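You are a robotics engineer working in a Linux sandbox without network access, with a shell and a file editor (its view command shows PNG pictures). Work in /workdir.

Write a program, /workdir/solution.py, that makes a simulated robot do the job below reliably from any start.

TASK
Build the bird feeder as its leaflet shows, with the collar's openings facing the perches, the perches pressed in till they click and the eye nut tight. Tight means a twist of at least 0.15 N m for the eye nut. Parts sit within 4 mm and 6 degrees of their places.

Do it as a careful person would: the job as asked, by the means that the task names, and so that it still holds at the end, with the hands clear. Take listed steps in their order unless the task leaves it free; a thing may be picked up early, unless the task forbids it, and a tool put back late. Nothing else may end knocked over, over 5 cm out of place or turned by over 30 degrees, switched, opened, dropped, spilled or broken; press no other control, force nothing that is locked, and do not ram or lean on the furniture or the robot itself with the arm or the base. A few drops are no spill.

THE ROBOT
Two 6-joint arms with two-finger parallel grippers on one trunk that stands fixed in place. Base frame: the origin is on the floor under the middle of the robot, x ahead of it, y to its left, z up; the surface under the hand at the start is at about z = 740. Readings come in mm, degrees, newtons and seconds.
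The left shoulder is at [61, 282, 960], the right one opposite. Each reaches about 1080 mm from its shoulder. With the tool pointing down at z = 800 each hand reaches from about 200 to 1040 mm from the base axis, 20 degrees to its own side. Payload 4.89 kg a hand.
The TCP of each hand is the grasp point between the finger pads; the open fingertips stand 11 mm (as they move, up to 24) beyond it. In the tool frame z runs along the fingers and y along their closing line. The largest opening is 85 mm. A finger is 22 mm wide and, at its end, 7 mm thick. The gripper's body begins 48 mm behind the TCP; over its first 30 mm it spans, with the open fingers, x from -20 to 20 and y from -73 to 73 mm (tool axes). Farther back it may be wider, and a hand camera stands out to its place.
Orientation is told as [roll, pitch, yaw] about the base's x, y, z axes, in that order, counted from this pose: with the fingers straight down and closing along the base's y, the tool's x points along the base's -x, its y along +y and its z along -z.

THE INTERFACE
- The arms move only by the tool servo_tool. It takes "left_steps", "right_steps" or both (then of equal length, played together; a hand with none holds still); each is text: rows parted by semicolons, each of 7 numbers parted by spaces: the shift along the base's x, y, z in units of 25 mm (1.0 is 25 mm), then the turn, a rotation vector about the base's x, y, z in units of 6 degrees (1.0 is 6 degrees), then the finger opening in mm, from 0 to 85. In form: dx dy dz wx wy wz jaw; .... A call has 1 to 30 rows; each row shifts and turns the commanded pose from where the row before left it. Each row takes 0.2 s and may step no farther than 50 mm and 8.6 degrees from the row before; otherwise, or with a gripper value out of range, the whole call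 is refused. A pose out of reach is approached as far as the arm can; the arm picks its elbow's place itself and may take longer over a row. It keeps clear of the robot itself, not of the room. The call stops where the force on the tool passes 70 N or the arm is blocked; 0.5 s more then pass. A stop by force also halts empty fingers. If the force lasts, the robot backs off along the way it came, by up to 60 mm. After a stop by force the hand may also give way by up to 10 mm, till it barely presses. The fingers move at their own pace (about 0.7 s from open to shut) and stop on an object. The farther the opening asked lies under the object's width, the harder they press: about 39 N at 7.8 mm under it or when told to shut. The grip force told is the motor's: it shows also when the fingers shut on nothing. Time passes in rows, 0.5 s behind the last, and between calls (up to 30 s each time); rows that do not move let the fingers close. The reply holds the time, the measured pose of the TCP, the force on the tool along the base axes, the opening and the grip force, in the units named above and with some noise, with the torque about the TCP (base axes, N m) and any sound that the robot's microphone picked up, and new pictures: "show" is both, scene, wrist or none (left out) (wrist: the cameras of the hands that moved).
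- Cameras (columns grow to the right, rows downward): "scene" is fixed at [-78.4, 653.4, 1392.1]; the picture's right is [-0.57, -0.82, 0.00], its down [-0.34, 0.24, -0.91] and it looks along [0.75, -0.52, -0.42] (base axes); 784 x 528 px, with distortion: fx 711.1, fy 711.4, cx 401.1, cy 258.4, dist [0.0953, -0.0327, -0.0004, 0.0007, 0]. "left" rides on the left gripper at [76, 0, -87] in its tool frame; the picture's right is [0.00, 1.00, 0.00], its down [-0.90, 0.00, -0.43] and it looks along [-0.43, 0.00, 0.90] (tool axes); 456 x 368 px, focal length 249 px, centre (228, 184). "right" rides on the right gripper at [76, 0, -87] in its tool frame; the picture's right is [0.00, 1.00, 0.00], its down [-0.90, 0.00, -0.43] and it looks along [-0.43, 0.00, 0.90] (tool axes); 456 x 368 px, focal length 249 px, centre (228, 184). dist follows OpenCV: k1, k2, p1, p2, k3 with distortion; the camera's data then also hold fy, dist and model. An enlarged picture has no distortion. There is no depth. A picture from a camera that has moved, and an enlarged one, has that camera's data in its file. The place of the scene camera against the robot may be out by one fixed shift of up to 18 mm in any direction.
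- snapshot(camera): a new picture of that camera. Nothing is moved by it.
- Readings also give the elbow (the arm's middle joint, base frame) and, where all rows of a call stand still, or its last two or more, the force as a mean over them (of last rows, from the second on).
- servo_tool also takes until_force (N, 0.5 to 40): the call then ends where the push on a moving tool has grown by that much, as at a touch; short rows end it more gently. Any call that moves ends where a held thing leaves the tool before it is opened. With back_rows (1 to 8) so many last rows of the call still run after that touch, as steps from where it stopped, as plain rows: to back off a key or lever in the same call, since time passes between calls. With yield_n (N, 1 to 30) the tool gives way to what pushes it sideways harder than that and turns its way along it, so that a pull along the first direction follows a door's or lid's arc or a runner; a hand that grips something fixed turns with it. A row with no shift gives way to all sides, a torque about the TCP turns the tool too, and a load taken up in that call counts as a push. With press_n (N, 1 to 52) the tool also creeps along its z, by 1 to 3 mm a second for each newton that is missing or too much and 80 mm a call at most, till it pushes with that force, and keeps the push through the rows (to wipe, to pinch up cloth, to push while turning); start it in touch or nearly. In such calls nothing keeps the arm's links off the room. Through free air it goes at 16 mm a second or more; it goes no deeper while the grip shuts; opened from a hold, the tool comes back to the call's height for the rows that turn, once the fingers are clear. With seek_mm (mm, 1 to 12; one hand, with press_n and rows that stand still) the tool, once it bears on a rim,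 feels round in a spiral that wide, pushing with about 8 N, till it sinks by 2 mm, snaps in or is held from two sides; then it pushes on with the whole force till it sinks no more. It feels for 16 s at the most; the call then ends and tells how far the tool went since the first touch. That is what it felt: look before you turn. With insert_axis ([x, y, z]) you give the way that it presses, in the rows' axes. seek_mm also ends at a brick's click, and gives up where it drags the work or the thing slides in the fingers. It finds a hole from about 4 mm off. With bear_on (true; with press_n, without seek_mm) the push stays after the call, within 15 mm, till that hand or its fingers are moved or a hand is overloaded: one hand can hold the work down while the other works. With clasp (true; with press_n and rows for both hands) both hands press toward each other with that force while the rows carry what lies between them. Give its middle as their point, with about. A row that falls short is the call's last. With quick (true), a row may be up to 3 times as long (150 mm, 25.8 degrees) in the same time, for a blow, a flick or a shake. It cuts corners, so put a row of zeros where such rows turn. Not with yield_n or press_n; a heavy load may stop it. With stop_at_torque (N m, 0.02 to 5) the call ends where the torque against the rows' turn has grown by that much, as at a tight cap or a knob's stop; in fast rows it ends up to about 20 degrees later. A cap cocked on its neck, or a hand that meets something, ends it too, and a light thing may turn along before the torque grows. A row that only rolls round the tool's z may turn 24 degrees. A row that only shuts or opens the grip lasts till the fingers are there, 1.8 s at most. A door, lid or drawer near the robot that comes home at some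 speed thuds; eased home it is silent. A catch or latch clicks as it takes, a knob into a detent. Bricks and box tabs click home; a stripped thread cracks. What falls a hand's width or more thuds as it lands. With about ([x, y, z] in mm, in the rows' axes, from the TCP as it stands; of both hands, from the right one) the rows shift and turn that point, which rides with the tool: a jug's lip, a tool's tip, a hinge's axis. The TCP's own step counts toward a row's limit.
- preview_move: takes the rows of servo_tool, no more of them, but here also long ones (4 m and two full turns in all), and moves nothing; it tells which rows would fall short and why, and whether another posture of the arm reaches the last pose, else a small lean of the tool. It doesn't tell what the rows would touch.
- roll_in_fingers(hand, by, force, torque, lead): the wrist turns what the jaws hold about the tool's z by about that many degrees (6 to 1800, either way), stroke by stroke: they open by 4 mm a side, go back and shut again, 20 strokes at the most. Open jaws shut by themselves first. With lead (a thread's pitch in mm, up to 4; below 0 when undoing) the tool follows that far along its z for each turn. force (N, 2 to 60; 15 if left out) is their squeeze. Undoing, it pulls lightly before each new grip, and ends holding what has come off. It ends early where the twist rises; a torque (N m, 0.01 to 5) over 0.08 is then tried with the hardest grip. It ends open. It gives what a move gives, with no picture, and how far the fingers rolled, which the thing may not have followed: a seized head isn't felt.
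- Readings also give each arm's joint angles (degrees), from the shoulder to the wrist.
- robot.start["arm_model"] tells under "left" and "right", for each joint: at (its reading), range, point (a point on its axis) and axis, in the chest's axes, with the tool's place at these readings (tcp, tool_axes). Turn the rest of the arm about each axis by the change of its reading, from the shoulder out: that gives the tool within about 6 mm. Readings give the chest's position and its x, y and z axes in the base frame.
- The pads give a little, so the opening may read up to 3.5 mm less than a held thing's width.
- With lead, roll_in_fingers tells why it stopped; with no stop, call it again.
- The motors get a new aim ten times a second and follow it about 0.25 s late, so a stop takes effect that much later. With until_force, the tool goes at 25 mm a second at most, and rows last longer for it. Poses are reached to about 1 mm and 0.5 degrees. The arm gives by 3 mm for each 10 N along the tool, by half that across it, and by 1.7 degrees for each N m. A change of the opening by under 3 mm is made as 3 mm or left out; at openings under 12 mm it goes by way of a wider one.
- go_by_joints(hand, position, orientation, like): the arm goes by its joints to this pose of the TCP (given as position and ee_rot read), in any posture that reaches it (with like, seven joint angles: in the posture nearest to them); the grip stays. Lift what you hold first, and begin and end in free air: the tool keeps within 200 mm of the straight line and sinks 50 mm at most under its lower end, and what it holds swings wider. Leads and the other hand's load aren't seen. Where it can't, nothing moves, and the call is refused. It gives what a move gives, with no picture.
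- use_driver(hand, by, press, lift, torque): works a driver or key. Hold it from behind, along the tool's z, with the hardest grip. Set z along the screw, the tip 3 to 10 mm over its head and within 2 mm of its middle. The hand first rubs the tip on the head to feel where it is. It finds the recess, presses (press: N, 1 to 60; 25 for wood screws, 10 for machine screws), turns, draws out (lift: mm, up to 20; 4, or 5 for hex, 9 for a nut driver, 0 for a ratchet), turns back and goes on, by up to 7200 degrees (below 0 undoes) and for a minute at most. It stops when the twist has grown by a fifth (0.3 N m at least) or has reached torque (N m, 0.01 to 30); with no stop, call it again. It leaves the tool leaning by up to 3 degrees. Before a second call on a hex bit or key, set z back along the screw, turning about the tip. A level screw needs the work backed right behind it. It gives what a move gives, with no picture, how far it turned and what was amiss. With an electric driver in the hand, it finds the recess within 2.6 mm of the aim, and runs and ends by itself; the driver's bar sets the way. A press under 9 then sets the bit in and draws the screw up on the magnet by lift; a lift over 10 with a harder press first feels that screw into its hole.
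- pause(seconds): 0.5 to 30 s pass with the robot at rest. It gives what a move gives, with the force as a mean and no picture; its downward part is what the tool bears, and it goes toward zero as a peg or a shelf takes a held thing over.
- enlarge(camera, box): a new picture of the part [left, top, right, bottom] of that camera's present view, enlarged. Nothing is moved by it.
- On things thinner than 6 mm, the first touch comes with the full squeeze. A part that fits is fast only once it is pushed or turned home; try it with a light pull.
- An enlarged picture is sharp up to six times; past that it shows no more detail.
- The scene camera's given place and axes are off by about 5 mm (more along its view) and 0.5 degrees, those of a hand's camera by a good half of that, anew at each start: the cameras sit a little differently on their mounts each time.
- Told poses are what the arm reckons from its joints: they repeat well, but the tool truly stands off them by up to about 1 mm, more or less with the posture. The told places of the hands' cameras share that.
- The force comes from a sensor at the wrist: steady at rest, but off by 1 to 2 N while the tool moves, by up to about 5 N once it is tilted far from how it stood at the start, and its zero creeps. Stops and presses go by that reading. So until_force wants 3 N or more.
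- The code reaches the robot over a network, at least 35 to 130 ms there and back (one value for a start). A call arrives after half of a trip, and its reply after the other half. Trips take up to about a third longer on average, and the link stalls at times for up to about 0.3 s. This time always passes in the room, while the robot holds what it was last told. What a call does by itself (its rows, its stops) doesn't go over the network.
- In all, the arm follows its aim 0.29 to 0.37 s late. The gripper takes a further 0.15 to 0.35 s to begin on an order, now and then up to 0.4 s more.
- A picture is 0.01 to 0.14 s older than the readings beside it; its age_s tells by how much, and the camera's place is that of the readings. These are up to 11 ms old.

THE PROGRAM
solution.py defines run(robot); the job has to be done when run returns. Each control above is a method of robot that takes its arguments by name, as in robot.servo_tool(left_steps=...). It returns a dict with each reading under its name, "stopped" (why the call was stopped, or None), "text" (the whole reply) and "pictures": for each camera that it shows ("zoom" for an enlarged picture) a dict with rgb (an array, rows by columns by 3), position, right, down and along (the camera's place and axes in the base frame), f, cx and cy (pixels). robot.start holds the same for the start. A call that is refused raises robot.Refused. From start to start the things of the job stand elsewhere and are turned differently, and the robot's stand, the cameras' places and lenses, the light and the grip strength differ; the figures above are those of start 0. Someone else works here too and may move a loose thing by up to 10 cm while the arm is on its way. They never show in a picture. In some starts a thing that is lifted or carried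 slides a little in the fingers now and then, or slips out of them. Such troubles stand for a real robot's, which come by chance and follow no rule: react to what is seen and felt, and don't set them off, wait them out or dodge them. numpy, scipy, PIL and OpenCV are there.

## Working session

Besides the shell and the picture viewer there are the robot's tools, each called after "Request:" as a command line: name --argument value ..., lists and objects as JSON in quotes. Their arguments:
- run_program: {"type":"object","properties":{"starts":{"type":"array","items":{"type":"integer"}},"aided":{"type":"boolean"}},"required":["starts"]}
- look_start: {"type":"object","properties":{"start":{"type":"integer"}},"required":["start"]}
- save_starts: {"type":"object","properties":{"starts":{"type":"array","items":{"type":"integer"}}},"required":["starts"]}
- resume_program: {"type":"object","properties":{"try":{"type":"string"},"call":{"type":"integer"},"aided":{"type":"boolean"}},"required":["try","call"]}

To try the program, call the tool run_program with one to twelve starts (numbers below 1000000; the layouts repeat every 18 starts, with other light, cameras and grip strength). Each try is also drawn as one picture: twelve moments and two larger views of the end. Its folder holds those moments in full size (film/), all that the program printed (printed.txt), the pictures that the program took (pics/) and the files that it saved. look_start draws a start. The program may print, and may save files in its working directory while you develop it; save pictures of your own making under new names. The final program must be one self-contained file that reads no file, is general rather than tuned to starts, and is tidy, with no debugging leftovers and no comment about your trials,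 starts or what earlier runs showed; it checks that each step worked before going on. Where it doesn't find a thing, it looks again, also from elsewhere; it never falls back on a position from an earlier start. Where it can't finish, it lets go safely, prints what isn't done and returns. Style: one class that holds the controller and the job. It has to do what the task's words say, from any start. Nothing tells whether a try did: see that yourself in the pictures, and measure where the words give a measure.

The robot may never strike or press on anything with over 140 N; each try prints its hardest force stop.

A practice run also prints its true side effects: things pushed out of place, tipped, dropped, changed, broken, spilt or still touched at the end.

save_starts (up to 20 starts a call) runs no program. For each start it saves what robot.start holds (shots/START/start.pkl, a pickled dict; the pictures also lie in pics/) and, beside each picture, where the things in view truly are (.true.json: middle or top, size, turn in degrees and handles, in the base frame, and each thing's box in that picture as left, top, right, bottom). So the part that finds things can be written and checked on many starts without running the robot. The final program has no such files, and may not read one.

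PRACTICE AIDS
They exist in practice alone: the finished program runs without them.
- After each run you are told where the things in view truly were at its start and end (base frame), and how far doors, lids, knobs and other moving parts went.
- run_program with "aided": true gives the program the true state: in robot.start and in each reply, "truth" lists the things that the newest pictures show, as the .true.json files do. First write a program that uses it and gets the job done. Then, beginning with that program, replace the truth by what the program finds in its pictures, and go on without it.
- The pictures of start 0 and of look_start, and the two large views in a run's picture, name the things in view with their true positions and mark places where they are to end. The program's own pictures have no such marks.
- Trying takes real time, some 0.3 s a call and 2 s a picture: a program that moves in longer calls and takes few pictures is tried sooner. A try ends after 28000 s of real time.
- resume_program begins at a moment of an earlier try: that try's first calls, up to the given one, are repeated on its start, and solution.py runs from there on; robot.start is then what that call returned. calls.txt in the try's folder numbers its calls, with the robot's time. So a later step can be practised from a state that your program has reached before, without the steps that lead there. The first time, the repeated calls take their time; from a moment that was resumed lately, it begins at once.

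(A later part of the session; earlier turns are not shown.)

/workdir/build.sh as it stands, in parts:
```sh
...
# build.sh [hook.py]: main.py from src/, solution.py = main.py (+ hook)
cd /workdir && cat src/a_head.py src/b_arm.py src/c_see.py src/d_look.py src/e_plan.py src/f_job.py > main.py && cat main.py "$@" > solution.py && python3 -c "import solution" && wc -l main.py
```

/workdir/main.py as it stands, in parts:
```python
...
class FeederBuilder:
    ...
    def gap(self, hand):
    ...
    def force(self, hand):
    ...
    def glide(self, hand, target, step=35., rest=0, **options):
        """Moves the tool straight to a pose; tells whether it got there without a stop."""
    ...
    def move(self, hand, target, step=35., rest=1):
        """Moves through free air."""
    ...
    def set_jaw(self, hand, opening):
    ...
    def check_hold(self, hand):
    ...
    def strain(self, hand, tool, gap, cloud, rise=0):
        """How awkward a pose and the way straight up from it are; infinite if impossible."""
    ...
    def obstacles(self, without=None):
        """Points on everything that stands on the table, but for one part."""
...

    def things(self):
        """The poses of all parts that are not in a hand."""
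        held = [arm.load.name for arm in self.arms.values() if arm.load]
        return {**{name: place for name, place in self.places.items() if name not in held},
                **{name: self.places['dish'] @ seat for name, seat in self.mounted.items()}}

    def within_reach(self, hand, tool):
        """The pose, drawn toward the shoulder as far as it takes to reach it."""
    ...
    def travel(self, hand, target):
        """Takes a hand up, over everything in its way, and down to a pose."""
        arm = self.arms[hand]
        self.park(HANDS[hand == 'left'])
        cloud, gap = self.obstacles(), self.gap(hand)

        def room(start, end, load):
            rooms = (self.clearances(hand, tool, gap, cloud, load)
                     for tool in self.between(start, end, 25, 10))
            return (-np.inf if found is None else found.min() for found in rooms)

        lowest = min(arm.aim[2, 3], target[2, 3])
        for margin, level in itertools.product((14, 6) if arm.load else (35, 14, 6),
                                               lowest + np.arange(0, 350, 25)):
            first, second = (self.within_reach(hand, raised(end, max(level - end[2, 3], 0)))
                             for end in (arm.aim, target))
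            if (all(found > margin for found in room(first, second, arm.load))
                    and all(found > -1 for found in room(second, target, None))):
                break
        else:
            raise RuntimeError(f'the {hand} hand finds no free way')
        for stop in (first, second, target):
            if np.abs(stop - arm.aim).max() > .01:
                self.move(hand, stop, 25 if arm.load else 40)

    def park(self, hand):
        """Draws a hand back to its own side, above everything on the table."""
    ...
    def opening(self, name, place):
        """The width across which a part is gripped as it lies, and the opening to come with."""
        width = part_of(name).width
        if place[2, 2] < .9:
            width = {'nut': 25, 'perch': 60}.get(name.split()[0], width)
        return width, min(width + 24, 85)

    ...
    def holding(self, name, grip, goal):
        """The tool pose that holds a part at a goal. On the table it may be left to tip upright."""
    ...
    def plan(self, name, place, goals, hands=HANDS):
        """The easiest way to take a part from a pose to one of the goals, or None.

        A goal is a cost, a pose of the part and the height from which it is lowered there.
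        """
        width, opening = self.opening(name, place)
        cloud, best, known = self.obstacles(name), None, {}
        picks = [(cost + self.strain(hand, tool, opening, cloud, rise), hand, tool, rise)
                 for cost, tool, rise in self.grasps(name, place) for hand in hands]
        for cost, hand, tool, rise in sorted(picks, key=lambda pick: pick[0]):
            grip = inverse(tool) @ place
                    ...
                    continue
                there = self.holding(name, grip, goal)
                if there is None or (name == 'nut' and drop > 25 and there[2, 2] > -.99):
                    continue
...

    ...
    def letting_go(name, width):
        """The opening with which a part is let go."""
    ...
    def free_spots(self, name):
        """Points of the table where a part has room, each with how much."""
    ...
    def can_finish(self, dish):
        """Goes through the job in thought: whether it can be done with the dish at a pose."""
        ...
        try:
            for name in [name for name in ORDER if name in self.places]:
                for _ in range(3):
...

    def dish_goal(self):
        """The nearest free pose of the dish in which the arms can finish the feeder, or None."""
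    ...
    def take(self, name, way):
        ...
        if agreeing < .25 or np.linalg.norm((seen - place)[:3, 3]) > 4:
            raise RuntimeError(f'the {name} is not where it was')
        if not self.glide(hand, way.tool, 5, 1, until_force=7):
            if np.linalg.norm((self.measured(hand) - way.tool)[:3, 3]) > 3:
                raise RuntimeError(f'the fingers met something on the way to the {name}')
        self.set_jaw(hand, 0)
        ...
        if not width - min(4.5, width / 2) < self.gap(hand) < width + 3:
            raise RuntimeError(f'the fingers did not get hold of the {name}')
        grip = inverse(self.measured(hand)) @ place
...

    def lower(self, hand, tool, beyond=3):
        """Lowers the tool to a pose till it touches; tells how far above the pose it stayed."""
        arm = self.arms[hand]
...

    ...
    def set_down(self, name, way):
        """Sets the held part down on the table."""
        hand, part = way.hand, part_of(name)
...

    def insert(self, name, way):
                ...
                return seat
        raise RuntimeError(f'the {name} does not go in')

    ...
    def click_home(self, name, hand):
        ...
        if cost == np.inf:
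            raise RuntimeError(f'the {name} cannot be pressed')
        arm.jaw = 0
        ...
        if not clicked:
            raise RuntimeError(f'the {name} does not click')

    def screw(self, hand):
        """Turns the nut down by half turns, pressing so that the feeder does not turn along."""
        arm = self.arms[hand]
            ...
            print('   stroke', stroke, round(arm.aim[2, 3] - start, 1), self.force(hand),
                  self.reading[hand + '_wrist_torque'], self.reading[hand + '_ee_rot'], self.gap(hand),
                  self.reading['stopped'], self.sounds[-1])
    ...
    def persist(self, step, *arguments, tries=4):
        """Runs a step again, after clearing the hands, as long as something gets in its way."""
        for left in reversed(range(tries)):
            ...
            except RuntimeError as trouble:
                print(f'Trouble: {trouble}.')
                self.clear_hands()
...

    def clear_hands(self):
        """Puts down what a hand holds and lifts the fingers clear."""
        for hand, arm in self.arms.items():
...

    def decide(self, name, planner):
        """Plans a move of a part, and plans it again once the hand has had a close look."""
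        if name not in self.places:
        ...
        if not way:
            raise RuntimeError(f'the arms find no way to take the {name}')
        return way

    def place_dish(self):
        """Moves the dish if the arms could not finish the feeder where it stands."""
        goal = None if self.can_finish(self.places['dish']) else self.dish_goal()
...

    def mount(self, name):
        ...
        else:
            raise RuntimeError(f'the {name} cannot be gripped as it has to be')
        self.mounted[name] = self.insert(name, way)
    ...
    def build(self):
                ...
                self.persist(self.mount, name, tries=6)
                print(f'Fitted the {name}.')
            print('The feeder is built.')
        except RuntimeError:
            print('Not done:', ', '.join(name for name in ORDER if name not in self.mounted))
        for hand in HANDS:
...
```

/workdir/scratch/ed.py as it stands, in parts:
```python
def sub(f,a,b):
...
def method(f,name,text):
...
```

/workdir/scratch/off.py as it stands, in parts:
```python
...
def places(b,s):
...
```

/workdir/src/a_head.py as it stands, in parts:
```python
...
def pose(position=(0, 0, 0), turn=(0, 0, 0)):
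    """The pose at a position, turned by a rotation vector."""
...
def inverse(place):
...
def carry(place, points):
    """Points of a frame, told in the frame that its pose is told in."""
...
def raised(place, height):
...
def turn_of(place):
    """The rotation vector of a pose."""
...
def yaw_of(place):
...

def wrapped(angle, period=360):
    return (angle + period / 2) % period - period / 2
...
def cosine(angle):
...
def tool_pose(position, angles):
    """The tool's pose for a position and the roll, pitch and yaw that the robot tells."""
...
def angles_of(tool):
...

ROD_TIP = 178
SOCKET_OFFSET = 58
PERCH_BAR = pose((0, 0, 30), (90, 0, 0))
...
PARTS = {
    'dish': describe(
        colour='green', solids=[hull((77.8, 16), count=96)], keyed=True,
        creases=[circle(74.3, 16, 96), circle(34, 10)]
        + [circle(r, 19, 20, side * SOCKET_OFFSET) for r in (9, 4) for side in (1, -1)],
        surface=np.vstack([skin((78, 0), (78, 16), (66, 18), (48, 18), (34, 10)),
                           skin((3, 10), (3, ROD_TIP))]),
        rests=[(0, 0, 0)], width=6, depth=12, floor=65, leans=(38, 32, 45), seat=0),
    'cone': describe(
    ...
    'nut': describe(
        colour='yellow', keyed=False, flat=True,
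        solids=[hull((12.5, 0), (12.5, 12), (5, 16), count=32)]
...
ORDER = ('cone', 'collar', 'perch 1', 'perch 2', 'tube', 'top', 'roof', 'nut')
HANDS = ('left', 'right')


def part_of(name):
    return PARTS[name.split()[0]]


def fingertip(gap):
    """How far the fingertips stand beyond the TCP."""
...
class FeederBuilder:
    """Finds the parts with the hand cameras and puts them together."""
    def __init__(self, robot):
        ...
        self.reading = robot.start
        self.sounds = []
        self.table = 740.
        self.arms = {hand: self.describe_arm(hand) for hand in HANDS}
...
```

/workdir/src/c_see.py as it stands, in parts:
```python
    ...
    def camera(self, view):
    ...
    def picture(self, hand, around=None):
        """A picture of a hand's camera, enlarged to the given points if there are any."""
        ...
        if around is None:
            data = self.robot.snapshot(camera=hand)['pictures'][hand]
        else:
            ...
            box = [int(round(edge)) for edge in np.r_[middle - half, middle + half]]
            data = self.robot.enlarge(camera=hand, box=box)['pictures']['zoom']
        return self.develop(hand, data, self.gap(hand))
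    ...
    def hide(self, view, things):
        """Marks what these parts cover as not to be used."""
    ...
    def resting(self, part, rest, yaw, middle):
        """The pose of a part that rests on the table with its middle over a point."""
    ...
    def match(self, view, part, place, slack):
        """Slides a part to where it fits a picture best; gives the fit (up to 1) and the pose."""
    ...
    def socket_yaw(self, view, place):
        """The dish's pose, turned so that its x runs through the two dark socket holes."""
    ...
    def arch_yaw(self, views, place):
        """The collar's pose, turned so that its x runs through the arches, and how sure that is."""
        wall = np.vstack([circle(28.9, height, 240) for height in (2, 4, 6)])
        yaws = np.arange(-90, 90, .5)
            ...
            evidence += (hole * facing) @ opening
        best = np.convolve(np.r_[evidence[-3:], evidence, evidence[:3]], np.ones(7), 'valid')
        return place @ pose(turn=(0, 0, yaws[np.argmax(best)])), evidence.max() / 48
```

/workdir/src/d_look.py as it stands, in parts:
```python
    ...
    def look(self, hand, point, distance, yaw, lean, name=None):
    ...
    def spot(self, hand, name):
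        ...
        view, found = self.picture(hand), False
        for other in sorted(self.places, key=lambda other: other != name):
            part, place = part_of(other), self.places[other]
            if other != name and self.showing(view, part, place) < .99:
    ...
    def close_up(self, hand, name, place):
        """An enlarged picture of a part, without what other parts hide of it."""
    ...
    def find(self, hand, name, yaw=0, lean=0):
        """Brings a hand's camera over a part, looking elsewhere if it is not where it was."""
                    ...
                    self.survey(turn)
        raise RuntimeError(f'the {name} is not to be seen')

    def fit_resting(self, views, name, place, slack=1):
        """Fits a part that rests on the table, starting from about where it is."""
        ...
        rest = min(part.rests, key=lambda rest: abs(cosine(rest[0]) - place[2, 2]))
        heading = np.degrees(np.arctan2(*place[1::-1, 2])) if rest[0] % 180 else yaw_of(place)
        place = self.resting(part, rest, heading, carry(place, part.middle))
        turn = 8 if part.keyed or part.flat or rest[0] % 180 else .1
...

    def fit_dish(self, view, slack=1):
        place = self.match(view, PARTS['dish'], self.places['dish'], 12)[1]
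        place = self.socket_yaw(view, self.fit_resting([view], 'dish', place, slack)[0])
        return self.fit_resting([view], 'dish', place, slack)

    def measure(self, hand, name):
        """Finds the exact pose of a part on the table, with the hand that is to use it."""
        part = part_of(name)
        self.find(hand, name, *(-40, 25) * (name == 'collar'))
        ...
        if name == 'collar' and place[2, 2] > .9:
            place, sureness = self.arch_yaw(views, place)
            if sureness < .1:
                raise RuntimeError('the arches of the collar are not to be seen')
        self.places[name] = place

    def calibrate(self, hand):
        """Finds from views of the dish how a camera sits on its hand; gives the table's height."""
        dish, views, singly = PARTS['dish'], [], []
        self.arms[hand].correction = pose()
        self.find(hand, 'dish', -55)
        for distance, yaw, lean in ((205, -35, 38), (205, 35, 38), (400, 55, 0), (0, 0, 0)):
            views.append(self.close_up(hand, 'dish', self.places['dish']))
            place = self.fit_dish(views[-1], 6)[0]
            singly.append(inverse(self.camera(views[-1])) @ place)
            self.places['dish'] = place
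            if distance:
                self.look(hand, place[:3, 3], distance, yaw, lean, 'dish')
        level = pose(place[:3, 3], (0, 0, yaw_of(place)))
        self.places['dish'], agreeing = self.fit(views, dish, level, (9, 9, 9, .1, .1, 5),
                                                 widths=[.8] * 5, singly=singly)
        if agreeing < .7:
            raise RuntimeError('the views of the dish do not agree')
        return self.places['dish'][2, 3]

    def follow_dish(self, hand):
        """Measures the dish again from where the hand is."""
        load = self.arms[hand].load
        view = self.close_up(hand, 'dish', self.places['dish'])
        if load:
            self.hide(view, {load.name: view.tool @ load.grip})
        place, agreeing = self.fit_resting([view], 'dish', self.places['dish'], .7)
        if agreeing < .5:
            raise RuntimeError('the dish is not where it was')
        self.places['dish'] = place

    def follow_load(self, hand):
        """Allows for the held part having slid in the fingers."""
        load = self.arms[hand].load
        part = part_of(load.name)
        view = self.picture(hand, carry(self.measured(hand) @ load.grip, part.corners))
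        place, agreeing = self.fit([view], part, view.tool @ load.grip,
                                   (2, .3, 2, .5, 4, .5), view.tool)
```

View /workdir/runs/018_start10/film.png

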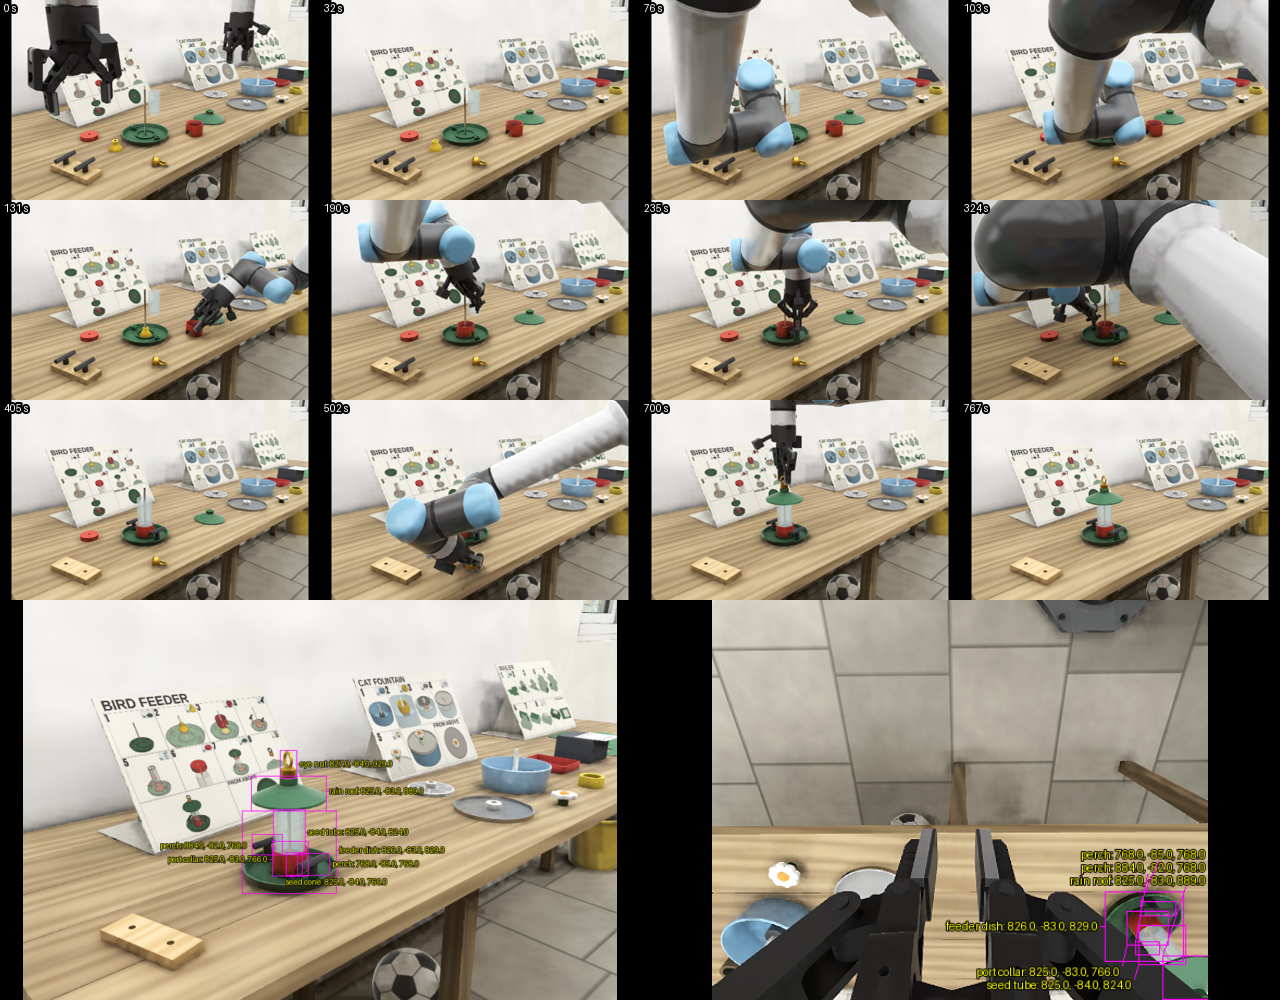

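```bash
cd /workdir; sed -n '/call 273/,/call 305/p' runs/018_start5/printed.txt | cut -c1-170; sed -n '275,300p' runs/018_start5/calls.txt | cut -c1-150; sed -n '/call 46 /,/call 53 /p' runs/018_start12/printed.txt | cut -c1-170; grep -h "follow_load.*perch" runs/018_start*/printed.txt | cut -c1-170 | sed -E 's/ at \[[^]]*\]//; s/follow_load.follow_load//'; grep -A28 "perch 1: offset" runs/018_start10/printed.txt | cut -c1-60 | tr '\n' '|'
```

```text
TAKE nut right cost 2.1 [ 0.   0.  61.9] goal [855.7 -93.4 914.2] call 273 t 456.0
   v073 take/take fit 0.98 moved [ 0.1  0.6 -0.6] nut at [ 758.3 -249.9  758.9] yaw 151.3 tilt 0.4 ERR [ 0.3 -0.9 -2.1] dyaw -0.7 truetilt 0
   v074 follow_load/follow_load fit 0.98 moved [ 0.7  0.8 -0.5] nut at [ 759.7 -250.4  777. ] yaw 151.9 tilt 0.6 ERR [ 0.7 -0.4 -2. ] dyaw -0.1 truetilt 0
   GRIP before nut at [ 758.4 -250.6  777.6] yaw 151.9 tilt 0.1 ERR [-0.6 -0.6 -1.4] dyaw -0.1 truetilt 0
   gap 4.8
   HEARD thud call 282
Trouble: the nut slipped out of the fingers.
   v076 measure/fit_resting fit 0.96 moved [ 0.2 -0.  -1.2] nut at [ 792.5 -214.8  758.8] yaw 132.1 tilt 0.1 ERR [ 0.5 -0.8 -2.2] dyaw 0.1 truetilt 0
   v077 measure/fit_resting fit 0.95 moved [-0.5 -0.1  0. ] nut at [ 792.  -215.   760.1] yaw 132.5 tilt 0.2 ERR [ 0.  -1.  -0.9] dyaw 0.5 truetilt 0
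TAKE nut right cost 2.5 [ 0.   0.  42.5] goal [855.7 -93.4 914.2] call 289 t 477.7
   v078 take/take fit 0.99 moved [ 0.6  0.5 -0.8] nut at [ 792.5 -214.6  759.3] yaw 132.2 tilt 0.5 ERR [ 0.5 -0.6 -1.7] dyaw 0.2 truetilt 0
   v079 follow_load/follow_load fit 0.63 moved [  1.8   1.3 -14.6] nut at [ 786.1 -220.9  760.4] yaw 132.6 tilt 30.2 ERR [-5.9 -6.9 -0.6] dyaw -0.4 truetilt 0
   GRIP before nut at [ 791.6 -214.7  777.9] yaw 132.5 tilt 0.2 ERR [-0.4 -0.7 16.9] dyaw -0.5 truetilt 0
   gap 4.8
Trouble: the nut slipped out of the fingers.
   v081 measure/fit_resting fit 0.88 moved [ 0.5  0.  -3.2] nut at [ 748.5 -233.6  745. ] yaw -128.9 tilt 109.2 ERR [ 1.5 -1.6 -4. ] dyaw 2.1 truetilt 109
   v082 measure/fit_resting fit 0.73 moved [-0.4  0.3 -0.5] nut at [ 748.1 -233.3  748.1] yaw -128.1 tilt 107.9 ERR [ 1.1 -1.3 -0.9] dyaw 2.9 truetilt 109
TAKE nut right cost 4.8 [  0.  -36.   46.2] goal [ 750.  -240.   739.4] call 305 t 497.7
275 458.0 s enlarge
276 460.3 s servo_tool
277 462.5 s servo_tool
278 464.0 s servo_tool
279 465.7 s servo_tool
280 465.8 s enlarge
281 467.8 s servo_tool
282 469.4 s servo_tool
283 471.4 s servo_tool
284 472.5 s servo_tool
285 475.1 s servo_tool
286 475.2 s snapshot
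287 475.3 s enlarge
288 477.7 s servo_tool
289 477.8 s enlarge
290 479.6 s servo_tool
291 480.8 s servo_tool
292 480.8 s enlarge
293 483.2 s servo_tool
294 485.4 s servo_tool
295 486.9 s servo_tool
296 488.6 s servo_tool
297 488.7 s enlarge
298 490.5 s servo_tool
299 492.4 s servo_tool
300 493.8 s servo_tool
TAKE cone right cost 3.4 [  0. -43. -30.] goal [ 855.6 -191.4  746.4] call 46 t 74.2
   v018 take/take fit 0.11 moved [-12.7  10.    2.9] cone at [ 673.4 -362.8  755.9] yaw -0.0 tilt 0.1 ERR [-92.6  52.2   1.9] dyaw 28.0 truetilt 0
Trouble: the cone is not where it was.
   v020 measure/fit_resting fit 0.99 moved [ 0.4 -0.1 -0.8] cone at [ 767.  -416.3  753.3] yaw 0.0 tilt 0.0 ERR [ 1.  -1.3 -0.7] dyaw 28.0 truetilt 0
TAKE cone right cost 3.4 [  0. -43. -30.] goal [ 855.6 -191.4  746.4] call 53 t 84.5
   v036  fit 0.98 moved [ 0.  -1.1  1.3] perch yaw 13.9 tilt 2.1 ERR [-0.2  0.3  1. ] dyaw -0.1 truetilt 0
   v037  fit 0.98 moved [ 0.9 -0.5  1.4] perch yaw 75.2 tilt 2.6 ERR [ 0.3 -0.   1.6] dyaw -0.8 truetilt 0
   v043  fit 0.96 moved [ 0.2 -1.4 -0.2] perch yaw 14.3 tilt 0.4 ERR [-0.  -0.1  1.2] dyaw 0.3 truetilt 0
   v044  fit 0.93 moved [-0.6 -0.3  0.9] perch yaw 77.5 tilt 3.1 ERR [-2.   0.4  2.4] dyaw -3.5 truetilt 1
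   v033  fit 0.96 moved [-0.1 -1.1  0.9] perch yaw 15.4 tilt 0.6 ERR [-0.2 -0.5  0.9] dyaw 0.4 truetilt 0
   v034  fit 0.95 moved [-0.4  0.2  1.8] perch yaw 2.2 tilt 1.0 ERR [-1.   0.4  1.6] dyaw 0.2 truetilt 0
   v040  fit 0.47 moved [ 0.4 -6.1  0.1] perch yaw 16.0 tilt 7.1 ERR [-0.3 -3.6 -1.1] dyaw 1.0 truetilt 3
   v041  fit 0.48 moved [-0.9 -7.3 -0.6] perch yaw 2.6 tilt 7.5 ERR [-1.2 -4.9 -1.9] dyaw 0.6 truetilt 3
   v036  fit 0.88 moved [ 1.8  4.  -0.6] perch yaw 150.8 tilt 3.7 ERR [ 2.7  1.2 -2.5] dyaw 0.8 truetilt 5
   v037  fit 0.84 moved [ 3.9  0.3 -0.3] perch yaw 90.8 tilt 2.6 ERR [ 3.4 -1.1 -2.1] dyaw 0.8 truetilt 4
   v043  fit 0.98 moved [-0.6 -0.5  3.1] perch yaw 151.7 tilt 2.0 ERR [-0.9 -3.2  1.9] dyaw 1.7 truetilt 4
   v044  fit 0.80 moved [ 5.   0.1 -1.2] perch yaw 90.8 tilt 2.5 ERR [ 3.9 -1.6 -2.3] dyaw 0.8 truetilt 3
   v036  fit 0.90 moved [-0.8 -0.3 -0.8] perch yaw 8.0 tilt 1.7 ERR [ 0.1 -1.6 -2.2] dyaw 0.0 truetilt 2
   v037  fit 0.88 moved [ 0.3 -0.8 -0.9] perch yaw 90.3 tilt 1.9 ERR [ 1.  -0.9 -3. ] dyaw 0.3 truetilt 2
   v043  fit 0.75 moved [-1.3 -0.6  0.6] perch yaw 8.2 tilt 2.8 ERR [-0.5 -0.8 -1.9] dyaw 0.2 truetilt 0
   v044  fit 0.86 moved [-0.7 -1.4  1. ] perch yaw 90.2 tilt 1.6 ERR [-0.5 -1.3 -2.5] dyaw 0.2 truetilt 0
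   perch 1: offset [0 0 0] short -1.0 [ 2.1 -0.7  1.5]|   press 0.0 [ 1.8 -0.9  3.3] |   press -0.1 [ 1.4 -0.9  5.2] |   press -0.1 [ 0.6 -0.6  8.3] |   press -0.2 [-0.1 -0.4 10.3] |   press -0.2 [-0.7 -0.1 12.2] |   press -0.2 [-1.3  0.1 13.9] |   press -0.4 [-1.8  0.3 15.8] |   press -0.4 [ 0.1 -1.3 17.4] |   press -0.4 [-2.3  0.5 19.5] |   press -0.6 [-0.9 -1.1 22.6] |   press -0.1 [ 0.3 -0.2  2.7] |   press -0.2 [ 0.3 -0.1  4.6] |   press -0.3 [0.1 0.1 6.3] |   press -0.3 [-0.6  0.5  9.5] |   press -0.1 [-0.9  0.8 11.5] |   press -0.2 [-1.2  1.  13.2] |   press -0.3 [-0.6  1.1 14.8] |   press -0.4 [-0.   1.3 16.3] |   press -0.5 [-0.9  1.5 18.1] |   press -0.9 [-0.8  2.  19.7] |   press -1.0 [-0.6  2.  21.2] |   HEARD snap call 142|   press -1.7 [-4.8  1.8 23.2] snap|Fitted the perch 1.|   v037 measure/fit_resting fit 0.98 moved [ 0.2  0.7 -1.3] |   v038 measure/fit_resting fit 0.94 moved [-0.1  0.2 -1.5] |TAKE perch 2 left cost 3.6 [  0.  -38.  -74.4] goal [881.7 -|   v039 take/take fit 0.81 moved [-0.9 -0.6  0.7] perch at [|
```

```bash
cd /workdir; cp -r src scratch/src_018; cat > src/f_job.py <<'E'
    # ---- Handling

    def take(self, name, way):
        """Grips a part that has just been measured."""
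        hand, part, place = way.hand, part_of(name), self.things()[name]
        arm, (width, opening) = self.arms[hand], self.opening(name, place)
        arm.jaw = opening
        self.travel(hand, raised(way.tool, way.rise))
        view = self.close_up(hand, name, place)
        seen, agreeing = self.fit([view], part, place, (3, 3, .5, .2, .2, 2))
        if agreeing < .25 or np.linalg.norm((seen - place)[:3, 3]) > 4:
            raise RuntimeError(f'the {name} is not where it was')
        if not self.glide(hand, way.tool, 5, 1, until_force=7):
            if np.linalg.norm((self.measured(hand) - way.tool)[:3, 3]) > 3:
                raise RuntimeError(f'the fingers met something on the way to the {name}')
        self.shut(hand, name, width)
        grip = inverse(self.measured(hand)) @ place
        grip[1, 3] -= carry(grip, (0, 0, part.floor))[1]
        arm.load = SimpleNamespace(name=name, grip=grip, width=self.gap(hand), origin=place)

    def shut(self, hand, name, width):
        self.arms[hand].jaw = 0
        self.servo(hand, [np.zeros(6)] * 8)
        if not width - min(4.5, width / 2) < self.gap(hand) < width + 3:
            raise RuntimeError(f'the fingers did not get hold of the {name}')

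    def lift(self, name, way):
        """Takes a part off the table and makes sure that it has come along."""
        self.take(name, way)
        self.move(way.hand, raised(self.arms[way.hand].aim, 8 if name == 'dish' else 18), 6)
        if name != 'dish' and self.follow_load(way.hand) > 4:
            raise RuntimeError(f'the {name} slid in the fingers')

    def lower(self, hand, tool, beyond=3):
        """Lowers the tool to a pose till it touches; tells how far above the pose it stayed."""
        arm = self.arms[hand]
        free = self.measured(hand)[2, 3] - tool[2, 3] < 14 or self.glide(
            hand, raised(tool, 6), 4, until_force=6)
        if free:
            self.glide(hand, raised(tool, -beyond), 1.5, 1, until_force=4)
        self.check_hold(hand)
        arm.aim[:3, 3] = self.measured(hand)[:3, 3]
        return arm.aim[2, 3] - tool[2, 3]

    def let_go(self, hand):
        """Opens the fingers and lifts them clear of what they held."""
        arm = self.arms[hand]
        load, arm.load = arm.load, None
        top = carry(arm.aim @ load.grip, part_of(load.name).surface)[:, 2].max()
        self.set_jaw(hand, self.letting_go(load.name, load.width))
        self.move(hand, raised(arm.aim, max(top + 40 - arm.aim[2, 3], 30)), 15)

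    def set_down(self, hand, goal, drop):
        """Sets the held part down on the table."""
        load = self.arms[hand].load
        part, tool = part_of(load.name), self.holding(load.name, load.grip, goal)
        self.travel(hand, raised(tool, drop))
        self.lower(hand, tool, 6)
        place = self.measured(hand) @ load.grip
        rest = min(part.rests, key=lambda rest: abs(cosine(rest[0]) - goal[2, 2]))
        self.places[load.name] = self.resting(part, rest, heading_of(place, rest),
                                              carry(place, part.middle))
        self.mounted.pop(load.name, None)
        self.let_go(hand)

    def put_aside(self, hand):
        """Sets the held part down as it is, on a free spot near where it came from."""
        arm = self.arms[hand]
        load, cloud = arm.load, self.obstacles()
        part, (spots, room) = part_of(load.name), self.free_spots(load.name)
        costs = np.linalg.norm(spots - load.origin[:3, 3], axis=1) + 3000 / np.clip(room, 1, 60)
        for spot, there in itertools.product(spots[np.argsort(costs)[:120]],
                                             (load.origin, arm.aim @ load.grip)):
            goal = pose(spot - there[:3, 3]) @ there
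            goal = raised(goal, self.table - carry(goal, part.surface)[:, 2].min())
            tool = self.holding(load.name, load.grip, goal)
            if tool is not None and self.strain(hand, tool, load.width + 14, cloud, 25) < np.inf:
                return self.set_down(hand, goal, 25)
        self.lower(hand, raised(arm.aim, self.table - arm.aim[2, 3]))
        return self.let_go(hand)

    def insert(self, name, way):
        """Brings the held part to its place in the feeder; tells whether it went all the way."""
        hand, part = way.hand, part_of(name)
        seat = inverse(self.places['dish']) @ way.goal
        self.travel(hand, raised(way.goal @ inverse(self.arms[hand].load.grip), way.drop))
        self.mounted[name] = seat
        self.follow_load(hand)
        self.follow_dish(hand)
        return self.feel_in(hand, self.places['dish'] @ seat, part.entry - part.seat + 4)

    def feel_in(self, hand, goal, height):
        """Lowers the held part to a goal from a height, feeling for the way where it is stopped."""
        arm = self.arms[hand]
        name, grip = arm.load.name, arm.load.grip
        tool = pose(goal[:3, 3], (0, 0, yaw_of(goal))) @ inverse(grip)
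        if np.linalg.norm(turn_of(tool @ inverse(arm.aim))) < 1.2:
            tool[:3, :3] = arm.aim[:3, :3]
        self.move(hand, raised(tool, height + 2), 10)
        tool[:3, 3] = goal[:3, 3] - self.measured(hand)[:3, :3] @ grip[:3, 3]
        self.move(hand, raised(tool, height), 10)
        engaged = part_of(name).entry - part_of(name).seat - 4
        aim, least = tool, np.inf
        while (short := self.lower(hand, aim)) > 1.5:
            if short < least - 5:
                tool, least = aim, short
                probes = list(carry(pose(turn=(0, 0, yaw_of(tool))), PROBES))
                probes = probes[:6] if short < engaged else probes
            if not probes and short < engaged:
                return False
            if not probes:
                raise RuntimeError(f'the {name} does not go in')
            aim = pose(probes.pop(0)) @ tool
            self.move(hand, raised(arm.aim, 4), 4, 0)
            self.move(hand, raised(aim, arm.aim[2, 3] - aim[2, 3]), 4)
        return True

    def click_home(self, name):
        """Presses on the middle of a perch with the edge of the shut fingertips till it clicks."""
        place = self.things()[name]
        bar, cloud = carry(place, (0, 0, 36)), self.obstacles(name)
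        options = []
        for hand, turn, lean in itertools.product(HANDS, (90, -90), (8, 18, 30, 38)):
            for side in (1, -1):
                tool = tool_pose(bar, (0, -side * lean, wrapped(yaw_of(place) + turn)))
                tool = tool @ pose((-10 * side, 0, -fingertip(0)))
                options.append((self.strain(hand, tool, 0, cloud, 20) + lean / 20, hand, tool))
        cost, hand, tool = min(options, key=lambda option: option[0])
        if cost == np.inf:
            raise RuntimeError(f'the {name} cannot be pressed')
        arm = self.arms[hand]
        arm.jaw = 0
        self.travel(hand, raised(tool, 13))
        if abs(self.lower(hand, tool, 5)) > 4.5:
            raise RuntimeError(f'the fingers missed the {name}')
        for _ in range(35):
            if self.clicks or self.force(hand)[2] > 56 or self.measured(hand)[2, 3] < tool[2, 3] - 8:
                break
            self.glide(hand, raised(arm.aim, -1.5), 1.5, 2)
        self.move(hand, raised(tool, 25), 10)
        if not self.clicks:
            raise RuntimeError(f'the {name} does not click')

    def twist(self, hand):
        return self.reading[hand + '_wrist_torque'][2]

    def screw(self, hand):
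        """Turns the nut down by half turns, pressing so that the feeder does not turn along."""
        arm, idle = self.arms[hand], self.twist(hand)
        last = np.degrees(np.arctan2(*(self.places['dish'][:3, 3] - arm.base)[1::-1])) - 125
        for _ in range(24):
            angle = min(yaw_of(arm.aim) - last, 180)
            count = int(angle / 7.5) + 1
            free = self.servo(hand, [(0, 0, 0, 0, 0, -angle / count)] * count, press_n=8,
                              stop_at_torque=.12)
            self.tight = not free and self.tighten(hand, idle)
            arm.aim = self.measured(hand)
            if self.tight:
                break
            if yaw_of(arm.aim) < last + 30:
                self.mounted['nut'] = inverse(self.places['dish']) @ arm.aim @ arm.load.grip
                load, arm.load = arm.load, None
                self.set_jaw(hand, 42)
                self.move(hand, tool_pose(arm.aim[:3, 3] + (0, 0, 1), (0, 0, yaw_of(arm.aim) + 180)))
                self.shut(hand, 'nut', PARTS['nut'].width)
                arm.load = load

    def tighten(self, hand, idle):
        """Turns on in small steps, pressing ever harder; tells whether the twist is reached."""
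        for press in range(12, 25):
            self.servo(hand, [(0, 0, 0, 0, 0, -1)] * 3 + [np.zeros(6)] * 2, press_n=press)
            if self.twist(hand) - idle > 2 * TIGHT:
                break
        return self.twist(hand) - idle > 1.5 * TIGHT

    # ---- The job

    def persist(self, step, *arguments, tries=4):
        """Runs a step again, after clearing the hands, as long as something gets in its way."""
        for attempt in range(tries):
            try:
                if attempt:
                    self.clear_hands()
                return step(*arguments)
            except Exception as trouble:
                self.report(trouble)
        raise RuntimeError('giving up')

    def report(self, trouble):
        print(f'Trouble: {trouble}.')
        self.troubled = True

    def clear_hands(self):
        """Puts down what a hand holds and lifts the fingers clear."""
        for hand, arm in self.arms.items():
            if arm.load:
                self.put_aside(hand)
            if arm.aim[2, 3] < self.table + 260:
                self.set_jaw(hand, max(arm.jaw, self.gap(hand) + 8))
                self.glide(hand, self.within_reach(
                    hand, raised(arm.aim, self.table + 260 - arm.aim[2, 3])), 20)

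    def nearest(self, name):
        """The hand that is nearest to a part."""
        if name not in self.things():
            self.survey()
        if name not in self.things():
            raise RuntimeError(f'the {name} is not to be seen')
        point = self.things()[name][:3, 3]
        return min(HANDS, key=lambda hand: np.linalg.norm(point - self.arms[hand].base))

    def decide(self, name, planner):
        """Plans a move of a part, and plans it again once the hand has had a close look."""
        nearest = self.nearest(name)
        way, measured = planner(name), []
        while (hand := way.hand if way else nearest) not in measured:
            self.measure(hand, name)
            way, measured = planner(name), measured + [hand]
        if not way:
            raise RuntimeError(f'the arms find no way to take the {name}')
        return way

    def place_dish(self):
        """Moves the dish if the arms could not finish the feeder where it stands."""
        if 'roof' in self.mounted or self.can_finish(self.places['dish']):
            return
        goal = self.dish_goal()
        if goal is not None:
            way = self.decide('dish', lambda name: self.plan(name, self.places[name], [(0, goal, 15)]))
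            self.lift('dish', way)
            self.set_down(way.hand, goal, way.drop)
            self.measure(way.hand, 'dish')

    def fetch(self, name):
        """Takes a part so that it can be fitted, by way of the table if it needs a new grip."""
        for _ in range(5):
            way = self.decide(name, self.next_move)
            self.lift(name, way)
            if way.final:
                return way
            self.set_down(way.hand, way.goal, way.drop)
        raise RuntimeError(f'the {name} cannot be gripped as it has to be')

    def sits(self, name):
        """Whether a part was seen to sit as it should."""
        seat = self.mounted[name]
        if name == 'nut':
            return self.tight and seat[2, 3] < NUT_HOME + 3
        return (seat[2, 3] < part_of(name).seat + 2.5
                and (not part_of(name).keyed or abs(wrapped(yaw_of(seat), 180)) < 2.5))

    def set_right(self, hand, name):
        """Grips a part in the feeder again, and seats it or screws it on."""
        part, dish, place = part_of(name), self.places['dish'], self.things()[name]
        yaw = yaw_of(place) - part.keyed * wrapped(yaw_of(self.mounted[name]), 180)
        goal = pose((*place[:2, 3], dish[2, 3] + part.seat), (0, 0, yaw))
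        way = self.plan(name, place, [(0, goal, 30)], [hand])
        if not way:
            hand = other_hand(hand)
            self.inspect(hand, name)
            way = self.plan(name, self.things()[name], [(0, goal, 30)], [hand])
        if not way:
            raise RuntimeError(f'the {name} cannot be set right')
        self.take(name, way)
        if name == 'nut':
            self.screw(hand)
        else:
            self.feel_in(hand, goal, max(place[2, 3] - goal[2, 3], 0) + .5)
        self.release(hand)

    def release(self, hand):
        """Leaves the held part in the feeder."""
        load = self.arms[hand].load
        seat = inverse(self.places['dish']) @ self.measured(hand) @ load.grip
        self.mounted[load.name] = pose(seat[:3, 3], (0, 0, yaw_of(seat)))
        self.places.pop(load.name, None)
        self.let_go(hand)

    def mount(self, name):
        """Fits a part, and sets it right till it is felt or seen to sit as it should."""
        if self.troubled:
            self.measure(self.nearest('dish'), 'dish')
            if name in self.mounted:
                self.inspect(self.nearest(name), name)
            self.place_dish()
            self.troubled = False
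        part = part_of(name)
        if name in self.mounted:
            hand = self.nearest(name)
        else:
            way = self.fetch(name)
            hand, self.clicks, self.tight = way.hand, 0, False
            seated = self.insert(name, way)
            if name == 'nut':
                self.screw(hand)
            self.release(hand)
            if seated and not (part.keyed or part.flat):
                return
        for attempt in range(5):
            self.inspect(hand, name)
            if self.sits(name) or (self.clicks and attempt > 1):
                break
            self.set_right(hand, name)
        else:
            raise RuntimeError(f'the {name} does not sit as it should')
        if name.startswith('perch') and not self.clicks:
            self.click_home(name)

    def build(self):
        left = list(ORDER)
        try:
            self.persist(self.survey)
            for hand in HANDS:
                self.persist(self.calibrate, hand)
            self.persist(lambda: self.measure(self.nearest('nut'), 'nut'))
            self.persist(self.place_dish)
            for name in ORDER:
                self.persist(self.mount, name, tries=10)
                left.remove(name)
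                print(f'Fitted the {name}.')
        except RuntimeError:
            print('Not done:', ', '.join(left))
        try:
            self.clear_hands()
            for hand in HANDS:
                self.park(hand)
        except RuntimeError as trouble:
            self.report(trouble)


def run(robot):
    FeederBuilder(robot).build()
E
cd scratch; python3 - <<'E'
from ed import *
A='src/a_head.py'
sub(A,"def wrapped(angle","""def heading_of(place, rest):
    \"\"\"The yaw of a part that rests upright, or the way that the axis of a lying one points.\"\"\"
    return np.degrees(np.arctan2(*place[1::-1, 2])) if rest[0] % 180 else yaw_of(place)


def wrapped(angle""")
sub(A,"ROD_TIP = 178\n","TIGHT = .15\nROD_TIP = 178\nNUT_HOME = 168\n")
sub(A,"HANDS = ('left', 'right')\n","""HANDS = ('left', 'right')
PROBES = sorted(((1.4 * step + .7 * row, 1.2 * row, 0) for step in range(-6, 7)
                 for row in range(-3, 4)), key=lambda at: np.hypot(at[0] / 1.5, at[1]))[1:31]


def other_hand(hand):
    return HANDS[hand == 'left']
""")
sub(A,"        self.sounds = []\n","        self.clicks = 0\n        self.tight = False\n        self.troubled = False\n")
sub(A,"width=6, depth=12, floor=65, leans=(38, 32, 45), seat=0","width=6, depth=12, floor=150, leans=(30, 20, 40), seat=0")
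sub(A,"colour='yellow', keyed=False, flat=True","colour='yellow', flat=True")
B='src/b_arm.py'
method(B,'servo','''
    def use(self, control, **arguments):
        """Uses a control of the robot, and counts the clicks that are heard."""
        try:
            reply = getattr(self.robot, control)(**arguments)
        except self.robot.Refused as refusal:
            raise RuntimeError(f'the robot refused: {refusal}') from refusal
        self.clicks += any(word in str(reply.get('heard')) for word in ('snap', 'click'))
        return reply

    def servo(self, hand, steps, **options):
        """Plays steps (shift in mm, turn in degrees); tells whether they ran to their end."""
        arm = self.arms[hand]
        rows = [' '.join(f'{value:.4f}' for value in (*np.divide(step, ROW_UNITS), arm.jaw))
                for step in steps]
        for first in range(0, len(rows), 30):
            options[hand + '_steps'] = ';'.join(rows[first:first + 30])
            self.reading = self.use('servo_tool', **options)
            if self.reading['stopped']:
                arm.aim = self.measured(hand)
                return False
        return True
''')
sub(A,"TIGHT = .15\n","ROW_UNITS = (25, 25, 25, 6, 6, 6)\nTIGHT = .15\n")
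method(B,'things','''
    def things(self):
        """The poses of all parts that are not in a hand."""
        held = [arm.load.name for arm in self.arms.values() if arm.load]
        seats = {name: self.places['dish'] @ seat for name, seat in self.mounted.items()}
        return {name: place for name, place in {**self.places, **seats}.items() if name not in held}
''')
sub(B,"self.park(HANDS[hand == 'left'])","self.park(other_hand(hand))")
C='src/c_see.py'
sub(C,"self.robot.snapshot(camera=hand)","self.use('snapshot', camera=hand)")
sub(C,"self.robot.enlarge(camera=hand, box=box)","self.use('enlarge', camera=hand, box=box)")
sub(C,"for height in (2, 4, 6)]","for height in (4.5, 6, 7.5)]")
D='src/d_look.py'
sub(D,"        heading = np.degrees(np.arctan2(*place[1::-1, 2])) if rest[0] % 180 else yaw_of(place)\n","        heading = heading_of(place, rest)\n")
method(D,'fit_dish','''
    def fit_dish(self, view, slack=1):
        place = self.match(view, PARTS['dish'], self.places['dish'], 12)[1]
        place = self.fit_resting([view], 'dish', place, slack)[0]
        if 'perch 2' not in self.mounted:
            place = self.socket_yaw(view, place)
        return self.fit_resting([view], 'dish', place, slack)
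''')
method(D,'calibrate','''
    def calibrate(self, hand):
        """Finds from views of the dish how a camera sits on its hand."""
        views, singly = [], []
        self.arms[hand].correction = pose()
        self.find(hand, 'dish', -55)
        for distance, yaw, lean in ((205, -35, 38), (205, 35, 38), (400, 55, 0), (0, 0, 0)):
            views.append(self.close_up(hand, 'dish', self.places['dish']))
            place = self.places['dish'] = self.fit_dish(views[-1], 6)[0]
            singly.append(inverse(self.camera(views[-1])) @ place)
            if distance:
                self.look(hand, place[:3, 3], distance, yaw, lean, 'dish')
        for slack in (9, .02):
            level = pose((*place[:2, 3], self.table), (0, 0, yaw_of(place)))
            place, agreeing = self.fit(views, PARTS['dish'], level, (9, 9, slack, .1, .1, 5),
                                       widths=[.8] * 4, singly=singly)
            if agreeing < .7 or np.abs(self.arms[hand].correction[:3, 3]).max() > 14:
                raise RuntimeError('the views of the dish do not agree')
            if abs(place[2, 3] - self.table) > 4:
                self.table = place[2, 3]
        self.places['dish'] = place
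''')
method(D,'follow_dish','''
    def follow_dish(self, hand):
        """Measures the dish again from where the hand is."""
        load = self.arms[hand].load
        view = self.close_up(hand, 'dish', self.places['dish'])
        if load:
            self.hide(view, {load.name: view.tool @ load.grip})
        place, agreeing = self.fit_resting([view], 'dish', self.places['dish'], .7)
        if agreeing < .55:
            self.spot(hand, 'dish')
            raise RuntimeError('the dish is not where it was')
        self.places['dish'] = place
''')
method(D,'follow_load','''
    def follow_load(self, hand):
        """Allows for the held part having slid in the fingers; tells by how much."""
        load = self.arms[hand].load
        part, place = part_of(load.name), self.measured(hand) @ load.grip
        view = self.picture(hand, np.vstack([carry(raised(place, -sag), part.corners)
                                             for sag in (0, 12)]))
        axes = pose(turn=(0, 0, yaw_of(view.tool)))
        steady = self.fit([view], part, place, (.3, .3, .3, .2, .4, .2), axes, (2, 1.2, .8))[1]
        if steady > .65:
            return 0
        spread = (.1, .2, 4, .2, .1 if load.name.startswith('perch') else 4, .2)
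        seen, agreeing = max((self.fit([view], part, raised(place, -sag), spread, axes)
                              for sag in (0, 5, 10, 16)), key=lambda option: option[1])
        if agreeing < max(steady + .2, .55):
            return 0
        load.grip = inverse(view.tool) @ seen
        return np.linalg.norm(carry(seen, part.corners) - carry(place, part.corners), axis=1).max()

    def inspect(self, hand, name):
        """Measures how a part sits in the feeder."""
        part, views = part_of(name), []
        for yaw in (-40, 40):
            self.look(hand, carry(self.things()[name], part.middle), 220 + part.radius, yaw, 25, name)
            if not views or name != 'nut':
                self.follow_dish(hand)
            views.append(self.close_up(hand, name, self.things()[name]))
        place = self.things()[name]
        place, agreeing = max(
            (self.fit(views, part, raised(place, height) @ pose(turn=(0, 0, yaw)),
                      (2, 2, 4, 1, 1, 8 if part.flat else .1))
             for height in (0, 7, -7) for yaw in range(0, 180 if part.flat else 1, 30)),
            key=lambda option: option[1])
        off = (inverse(self.places['dish']) @ place)[:2, 3]
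        if agreeing < .5 or abs(np.hypot(*off) - SOCKET_OFFSET * name.startswith('perch')) > 6:
            del self.mounted[name]
            self.places[name] = self.resting(part, part.rests[0], 0, place[:3, 3])
            raise RuntimeError(f'the {name} is not in its place')
        if name == 'collar':
            place = self.arch_yaw(views, place)
        elif name.startswith('perch'):
            turn = wrapped(np.degrees(np.arctan2(off[1], off[0])), 180)
            self.places['dish'] = self.places['dish'] @ pose(turn=(0, 0, turn))
        self.mounted[name] = inverse(self.places['dish']) @ place
        self.places.pop(name, None)
''')
sub(D,"""            place, sureness = self.arch_yaw(views, place)
            if sureness < .1:
                raise RuntimeError('the arches of the collar are not to be seen')
""","""            place = self.arch_yaw(views, place)
""")
sub(C,"through the arches, and how sure that is.","through the arches.")
sub(C,"""        best = np.convolve(np.r_[evidence[-3:], evidence, evidence[:3]], np.ones(7), 'valid')
        return place @ pose(turn=(0, 0, yaws[np.argmax(best)])), evidence.max() / 48
""","""        if evidence.max() < 5:
            raise RuntimeError('the arches of the collar are not to be seen')
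        best = np.convolve(np.r_[evidence[-3:], evidence, evidence[:3]], np.ones(7), 'valid')
        return place @ pose(turn=(0, 0, yaws[np.argmax(best)]))
""")
sub(D,"        for other in sorted(self.places, key=lambda other: other != name):\n","        loose = self.things().keys() - self.mounted.keys()\n        for other in sorted(loose, key=lambda other: (other != name, other)):\n")
E_='src/e_plan.py'
sub(E_,"""        return width, min(width + 24, 85)""","""        if name in self.mounted:
            return width, self.letting_go(name, width)
        return width, min(width + 24, 85)""")
sub(E_,"for name in [name for name in ORDER if name in self.places]:","for name in [name for name in ORDER if name in self.places.keys() - self.mounted.keys()]:")
sub(E_,"if there is None or (name == 'nut' and drop > 25 and there[2, 2] > -.99):","if there is None or (name == 'nut' and drop > 25 and there[2, 2] > -.99):")
E
cd ..; cat > dev/hook.py <<'E'


# ======== development hook (not part of the final program)
import pickle, sys, time, traceback
np.set_printoptions(precision=1, suppress=True, linewidth=200)
NAMES = {'feeder dish': 'dish', 'seed cone': 'cone', 'port collar': 'collar', 'perch': 'perch', 'seed tube': 'tube',
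         'tube top': 'top', 'rain roof': 'roof', 'eye nut': 'nut'}
class Proxy:
    def __init__(s, robot):
        s.robot = robot; s.start = robot.start; s.Refused = robot.Refused; s.last = None; s.calls = 0
    def __getattr__(s, name):
        f = getattr(s.robot, name)
        def call(**kw):
            s.last = f(**kw); s.calls += 1
            h = s.last.get('heard')
            if h: print('   HEARD', h, 'call', s.calls)
            return s.last
        return call
class Debug(FeederBuilder):
    count = 0
    truth = []
    def develop(self, hand, data, gap):
        stack = [f.name for f in traceback.extract_stack()[:-2] if f.name not in ('persist', 'build', 'run', '<module>')]
        self.truth = self.robot.last.get('truth') or []
        pickle.dump(dict(hand=hand, data=dict(data), gap=gap, truth=self.truth, stack=stack[-5:], places=self.places, mounted=self.mounted,
                         arms={h: vars(a) for h, a in self.arms.items()}, table=self.table, room=self.room.astype(np.float16), call=self.robot.calls,
                         block=self.block, clutter=self.clutter), open('v%03d.pkl' % self.count, 'wb'))
        self.count += 1
        return super().develop(hand, data, gap)
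    def error(self, part, place):
        kind = [k for k, p in PARTS.items() if p is part][0]
        mid = carry(place, (0, 0, {'dish': 89, 'perch': 18, 'nut': 20.7}.get(kind, part.middle[2])))
        near = [t for t in self.truth if NAMES.get(t['name']) == kind]
        tilt = np.degrees(np.arccos(np.clip(place[2, 2], -1, 1)))
        text = '%s at %s yaw %.1f tilt %.1f' % (kind, mid, yaw_of(place), tilt)
        if near:
            t = min(near, key=lambda t: np.linalg.norm(mid - t['centre']))
            text += ' ERR %s dyaw %.1f truetilt %s' % (mid - t['centre'], wrapped(yaw_of(place) - t['yaw'], 90), t['tilt'])
        return text
    def fit(self, views, part, place, *a, **k):
        out, agreeing = super().fit(views, part, place, *a, **k)
        who = '/'.join(f.name for f in traceback.extract_stack()[-3:-1])
        self.agree.append(round(float(agreeing), 2))
        if 'fit_dish' not in who and 'genexpr' not in who and 'follow_load' not in who:
            print('   v%03d %s fit %.2f moved %s' % (self.count - 1, who, agreeing, (out - place)[:3, 3]), self.error(part, out))
        return out, agreeing
    agree = []
    def measure(self, hand, name):
        super().measure(hand, name)
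        print('   MEASURED', hand, self.error(part_of(name), self.places[name]))
    def inspect(self, hand, name):
        self.agree = []
        try: super().inspect(hand, name)
        finally: print('   v%03d inspect agree' % (self.count - 1), sorted(self.agree[1 + (name != 'nut'):])[::-1][:4])
        print('   INSPECT', hand, self.mounted[name][:3, 3], 'rel yaw %.1f' % wrapped(yaw_of(self.mounted[name]), 180), self.error(part_of(name), self.things()[name]))
    def survey(self, *a):
        super().survey(*a)
        print('survey', ' '.join('%s(%d,%d)%s' % (n, *p[:2, 3], 'U' if p[2, 2] > .9 else 'L') for n, p in self.places.items()), len(self.clutter))
    def calibrate(self, h):
        super().calibrate(h); a = self.arms[h]
        print('calib', h, a.correction[:3, 3], np.round(turn_of(a.correction), 2).tolist(), 'table %.1f' % self.table)
    def take(self, name, way):
        print('TAKE', name, way.hand, 'cost %.1f' % way.cost, angles_of(way.tool), 'goal', way.goal[:3, 3], 'call', self.robot.calls, 't', self.reading['time_s'])
        super().take(name, way)
    def follow_load(self, hand):
        load = self.arms[hand].load; g = load.grip; self.agree = []
        slid = super().follow_load(hand)
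        print('   v%03d GRIP' % (self.count - 1), self.agree, 'gap', self.gap(hand), self.error(part_of(load.name), self.measured(hand) @ g))
        if load.grip is not g: print('   SLID %.1f' % slid, self.error(part_of(load.name), self.measured(hand) @ load.grip))
        return slid
    def lower(self, hand, tool, *a):
        short = super().lower(hand, tool, *a)
        print('   lower', tool[:2, 3], 'short %.1f' % short, self.force(hand))
        return short
    def use(self, control, **kw):
        n = self.clicks; before = self.reading
        r = super().use(control, **kw)
        if self.clicks > n: print('   CLICK at', [before[h + '_ft_force'][2] for h in HANDS])
        if 'press_n' in kw:
            h = 'left' if 'left_steps' in kw else 'right'
            print('   screw press', kw['press_n'], 'z', r[h + '_position'][2], 'yaw', r[h + '_ee_rot'][2], 'tz', r[h + '_wrist_torque'][2], 'gap', r[h + '_finger_gap'], 'STOP' * bool(r['stopped']))
        elif r.get('stopped') and 'until_force' not in kw: print('   STOPPED', r['stopped'])
        return r
    def report(self, trouble):
        super().report(trouble)
        print('   at call', self.robot.calls, 'picture', self.count, [f.name for f in traceback.extract_tb(trouble.__traceback__)][1:])
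        if not isinstance(trouble, RuntimeError): print('BUG', traceback.format_exc())
def run(robot):
    t = time.time()
    Debug(Proxy(robot)).build()
    print('real time %.0f' % (time.time() - t))
    for k in range(30): print('.' * 79)
E
./build.sh dev/hook.py; python3 -m pyflakes main.py 2>&1 | head; python3 -c "import sys;print(sys.version)"
```

```text
1519 main.py
python3.13: No module named pyflakes
3.13.15 (main, Aug  5 2026, 12:25:43) [GCC 15.3.0]
```

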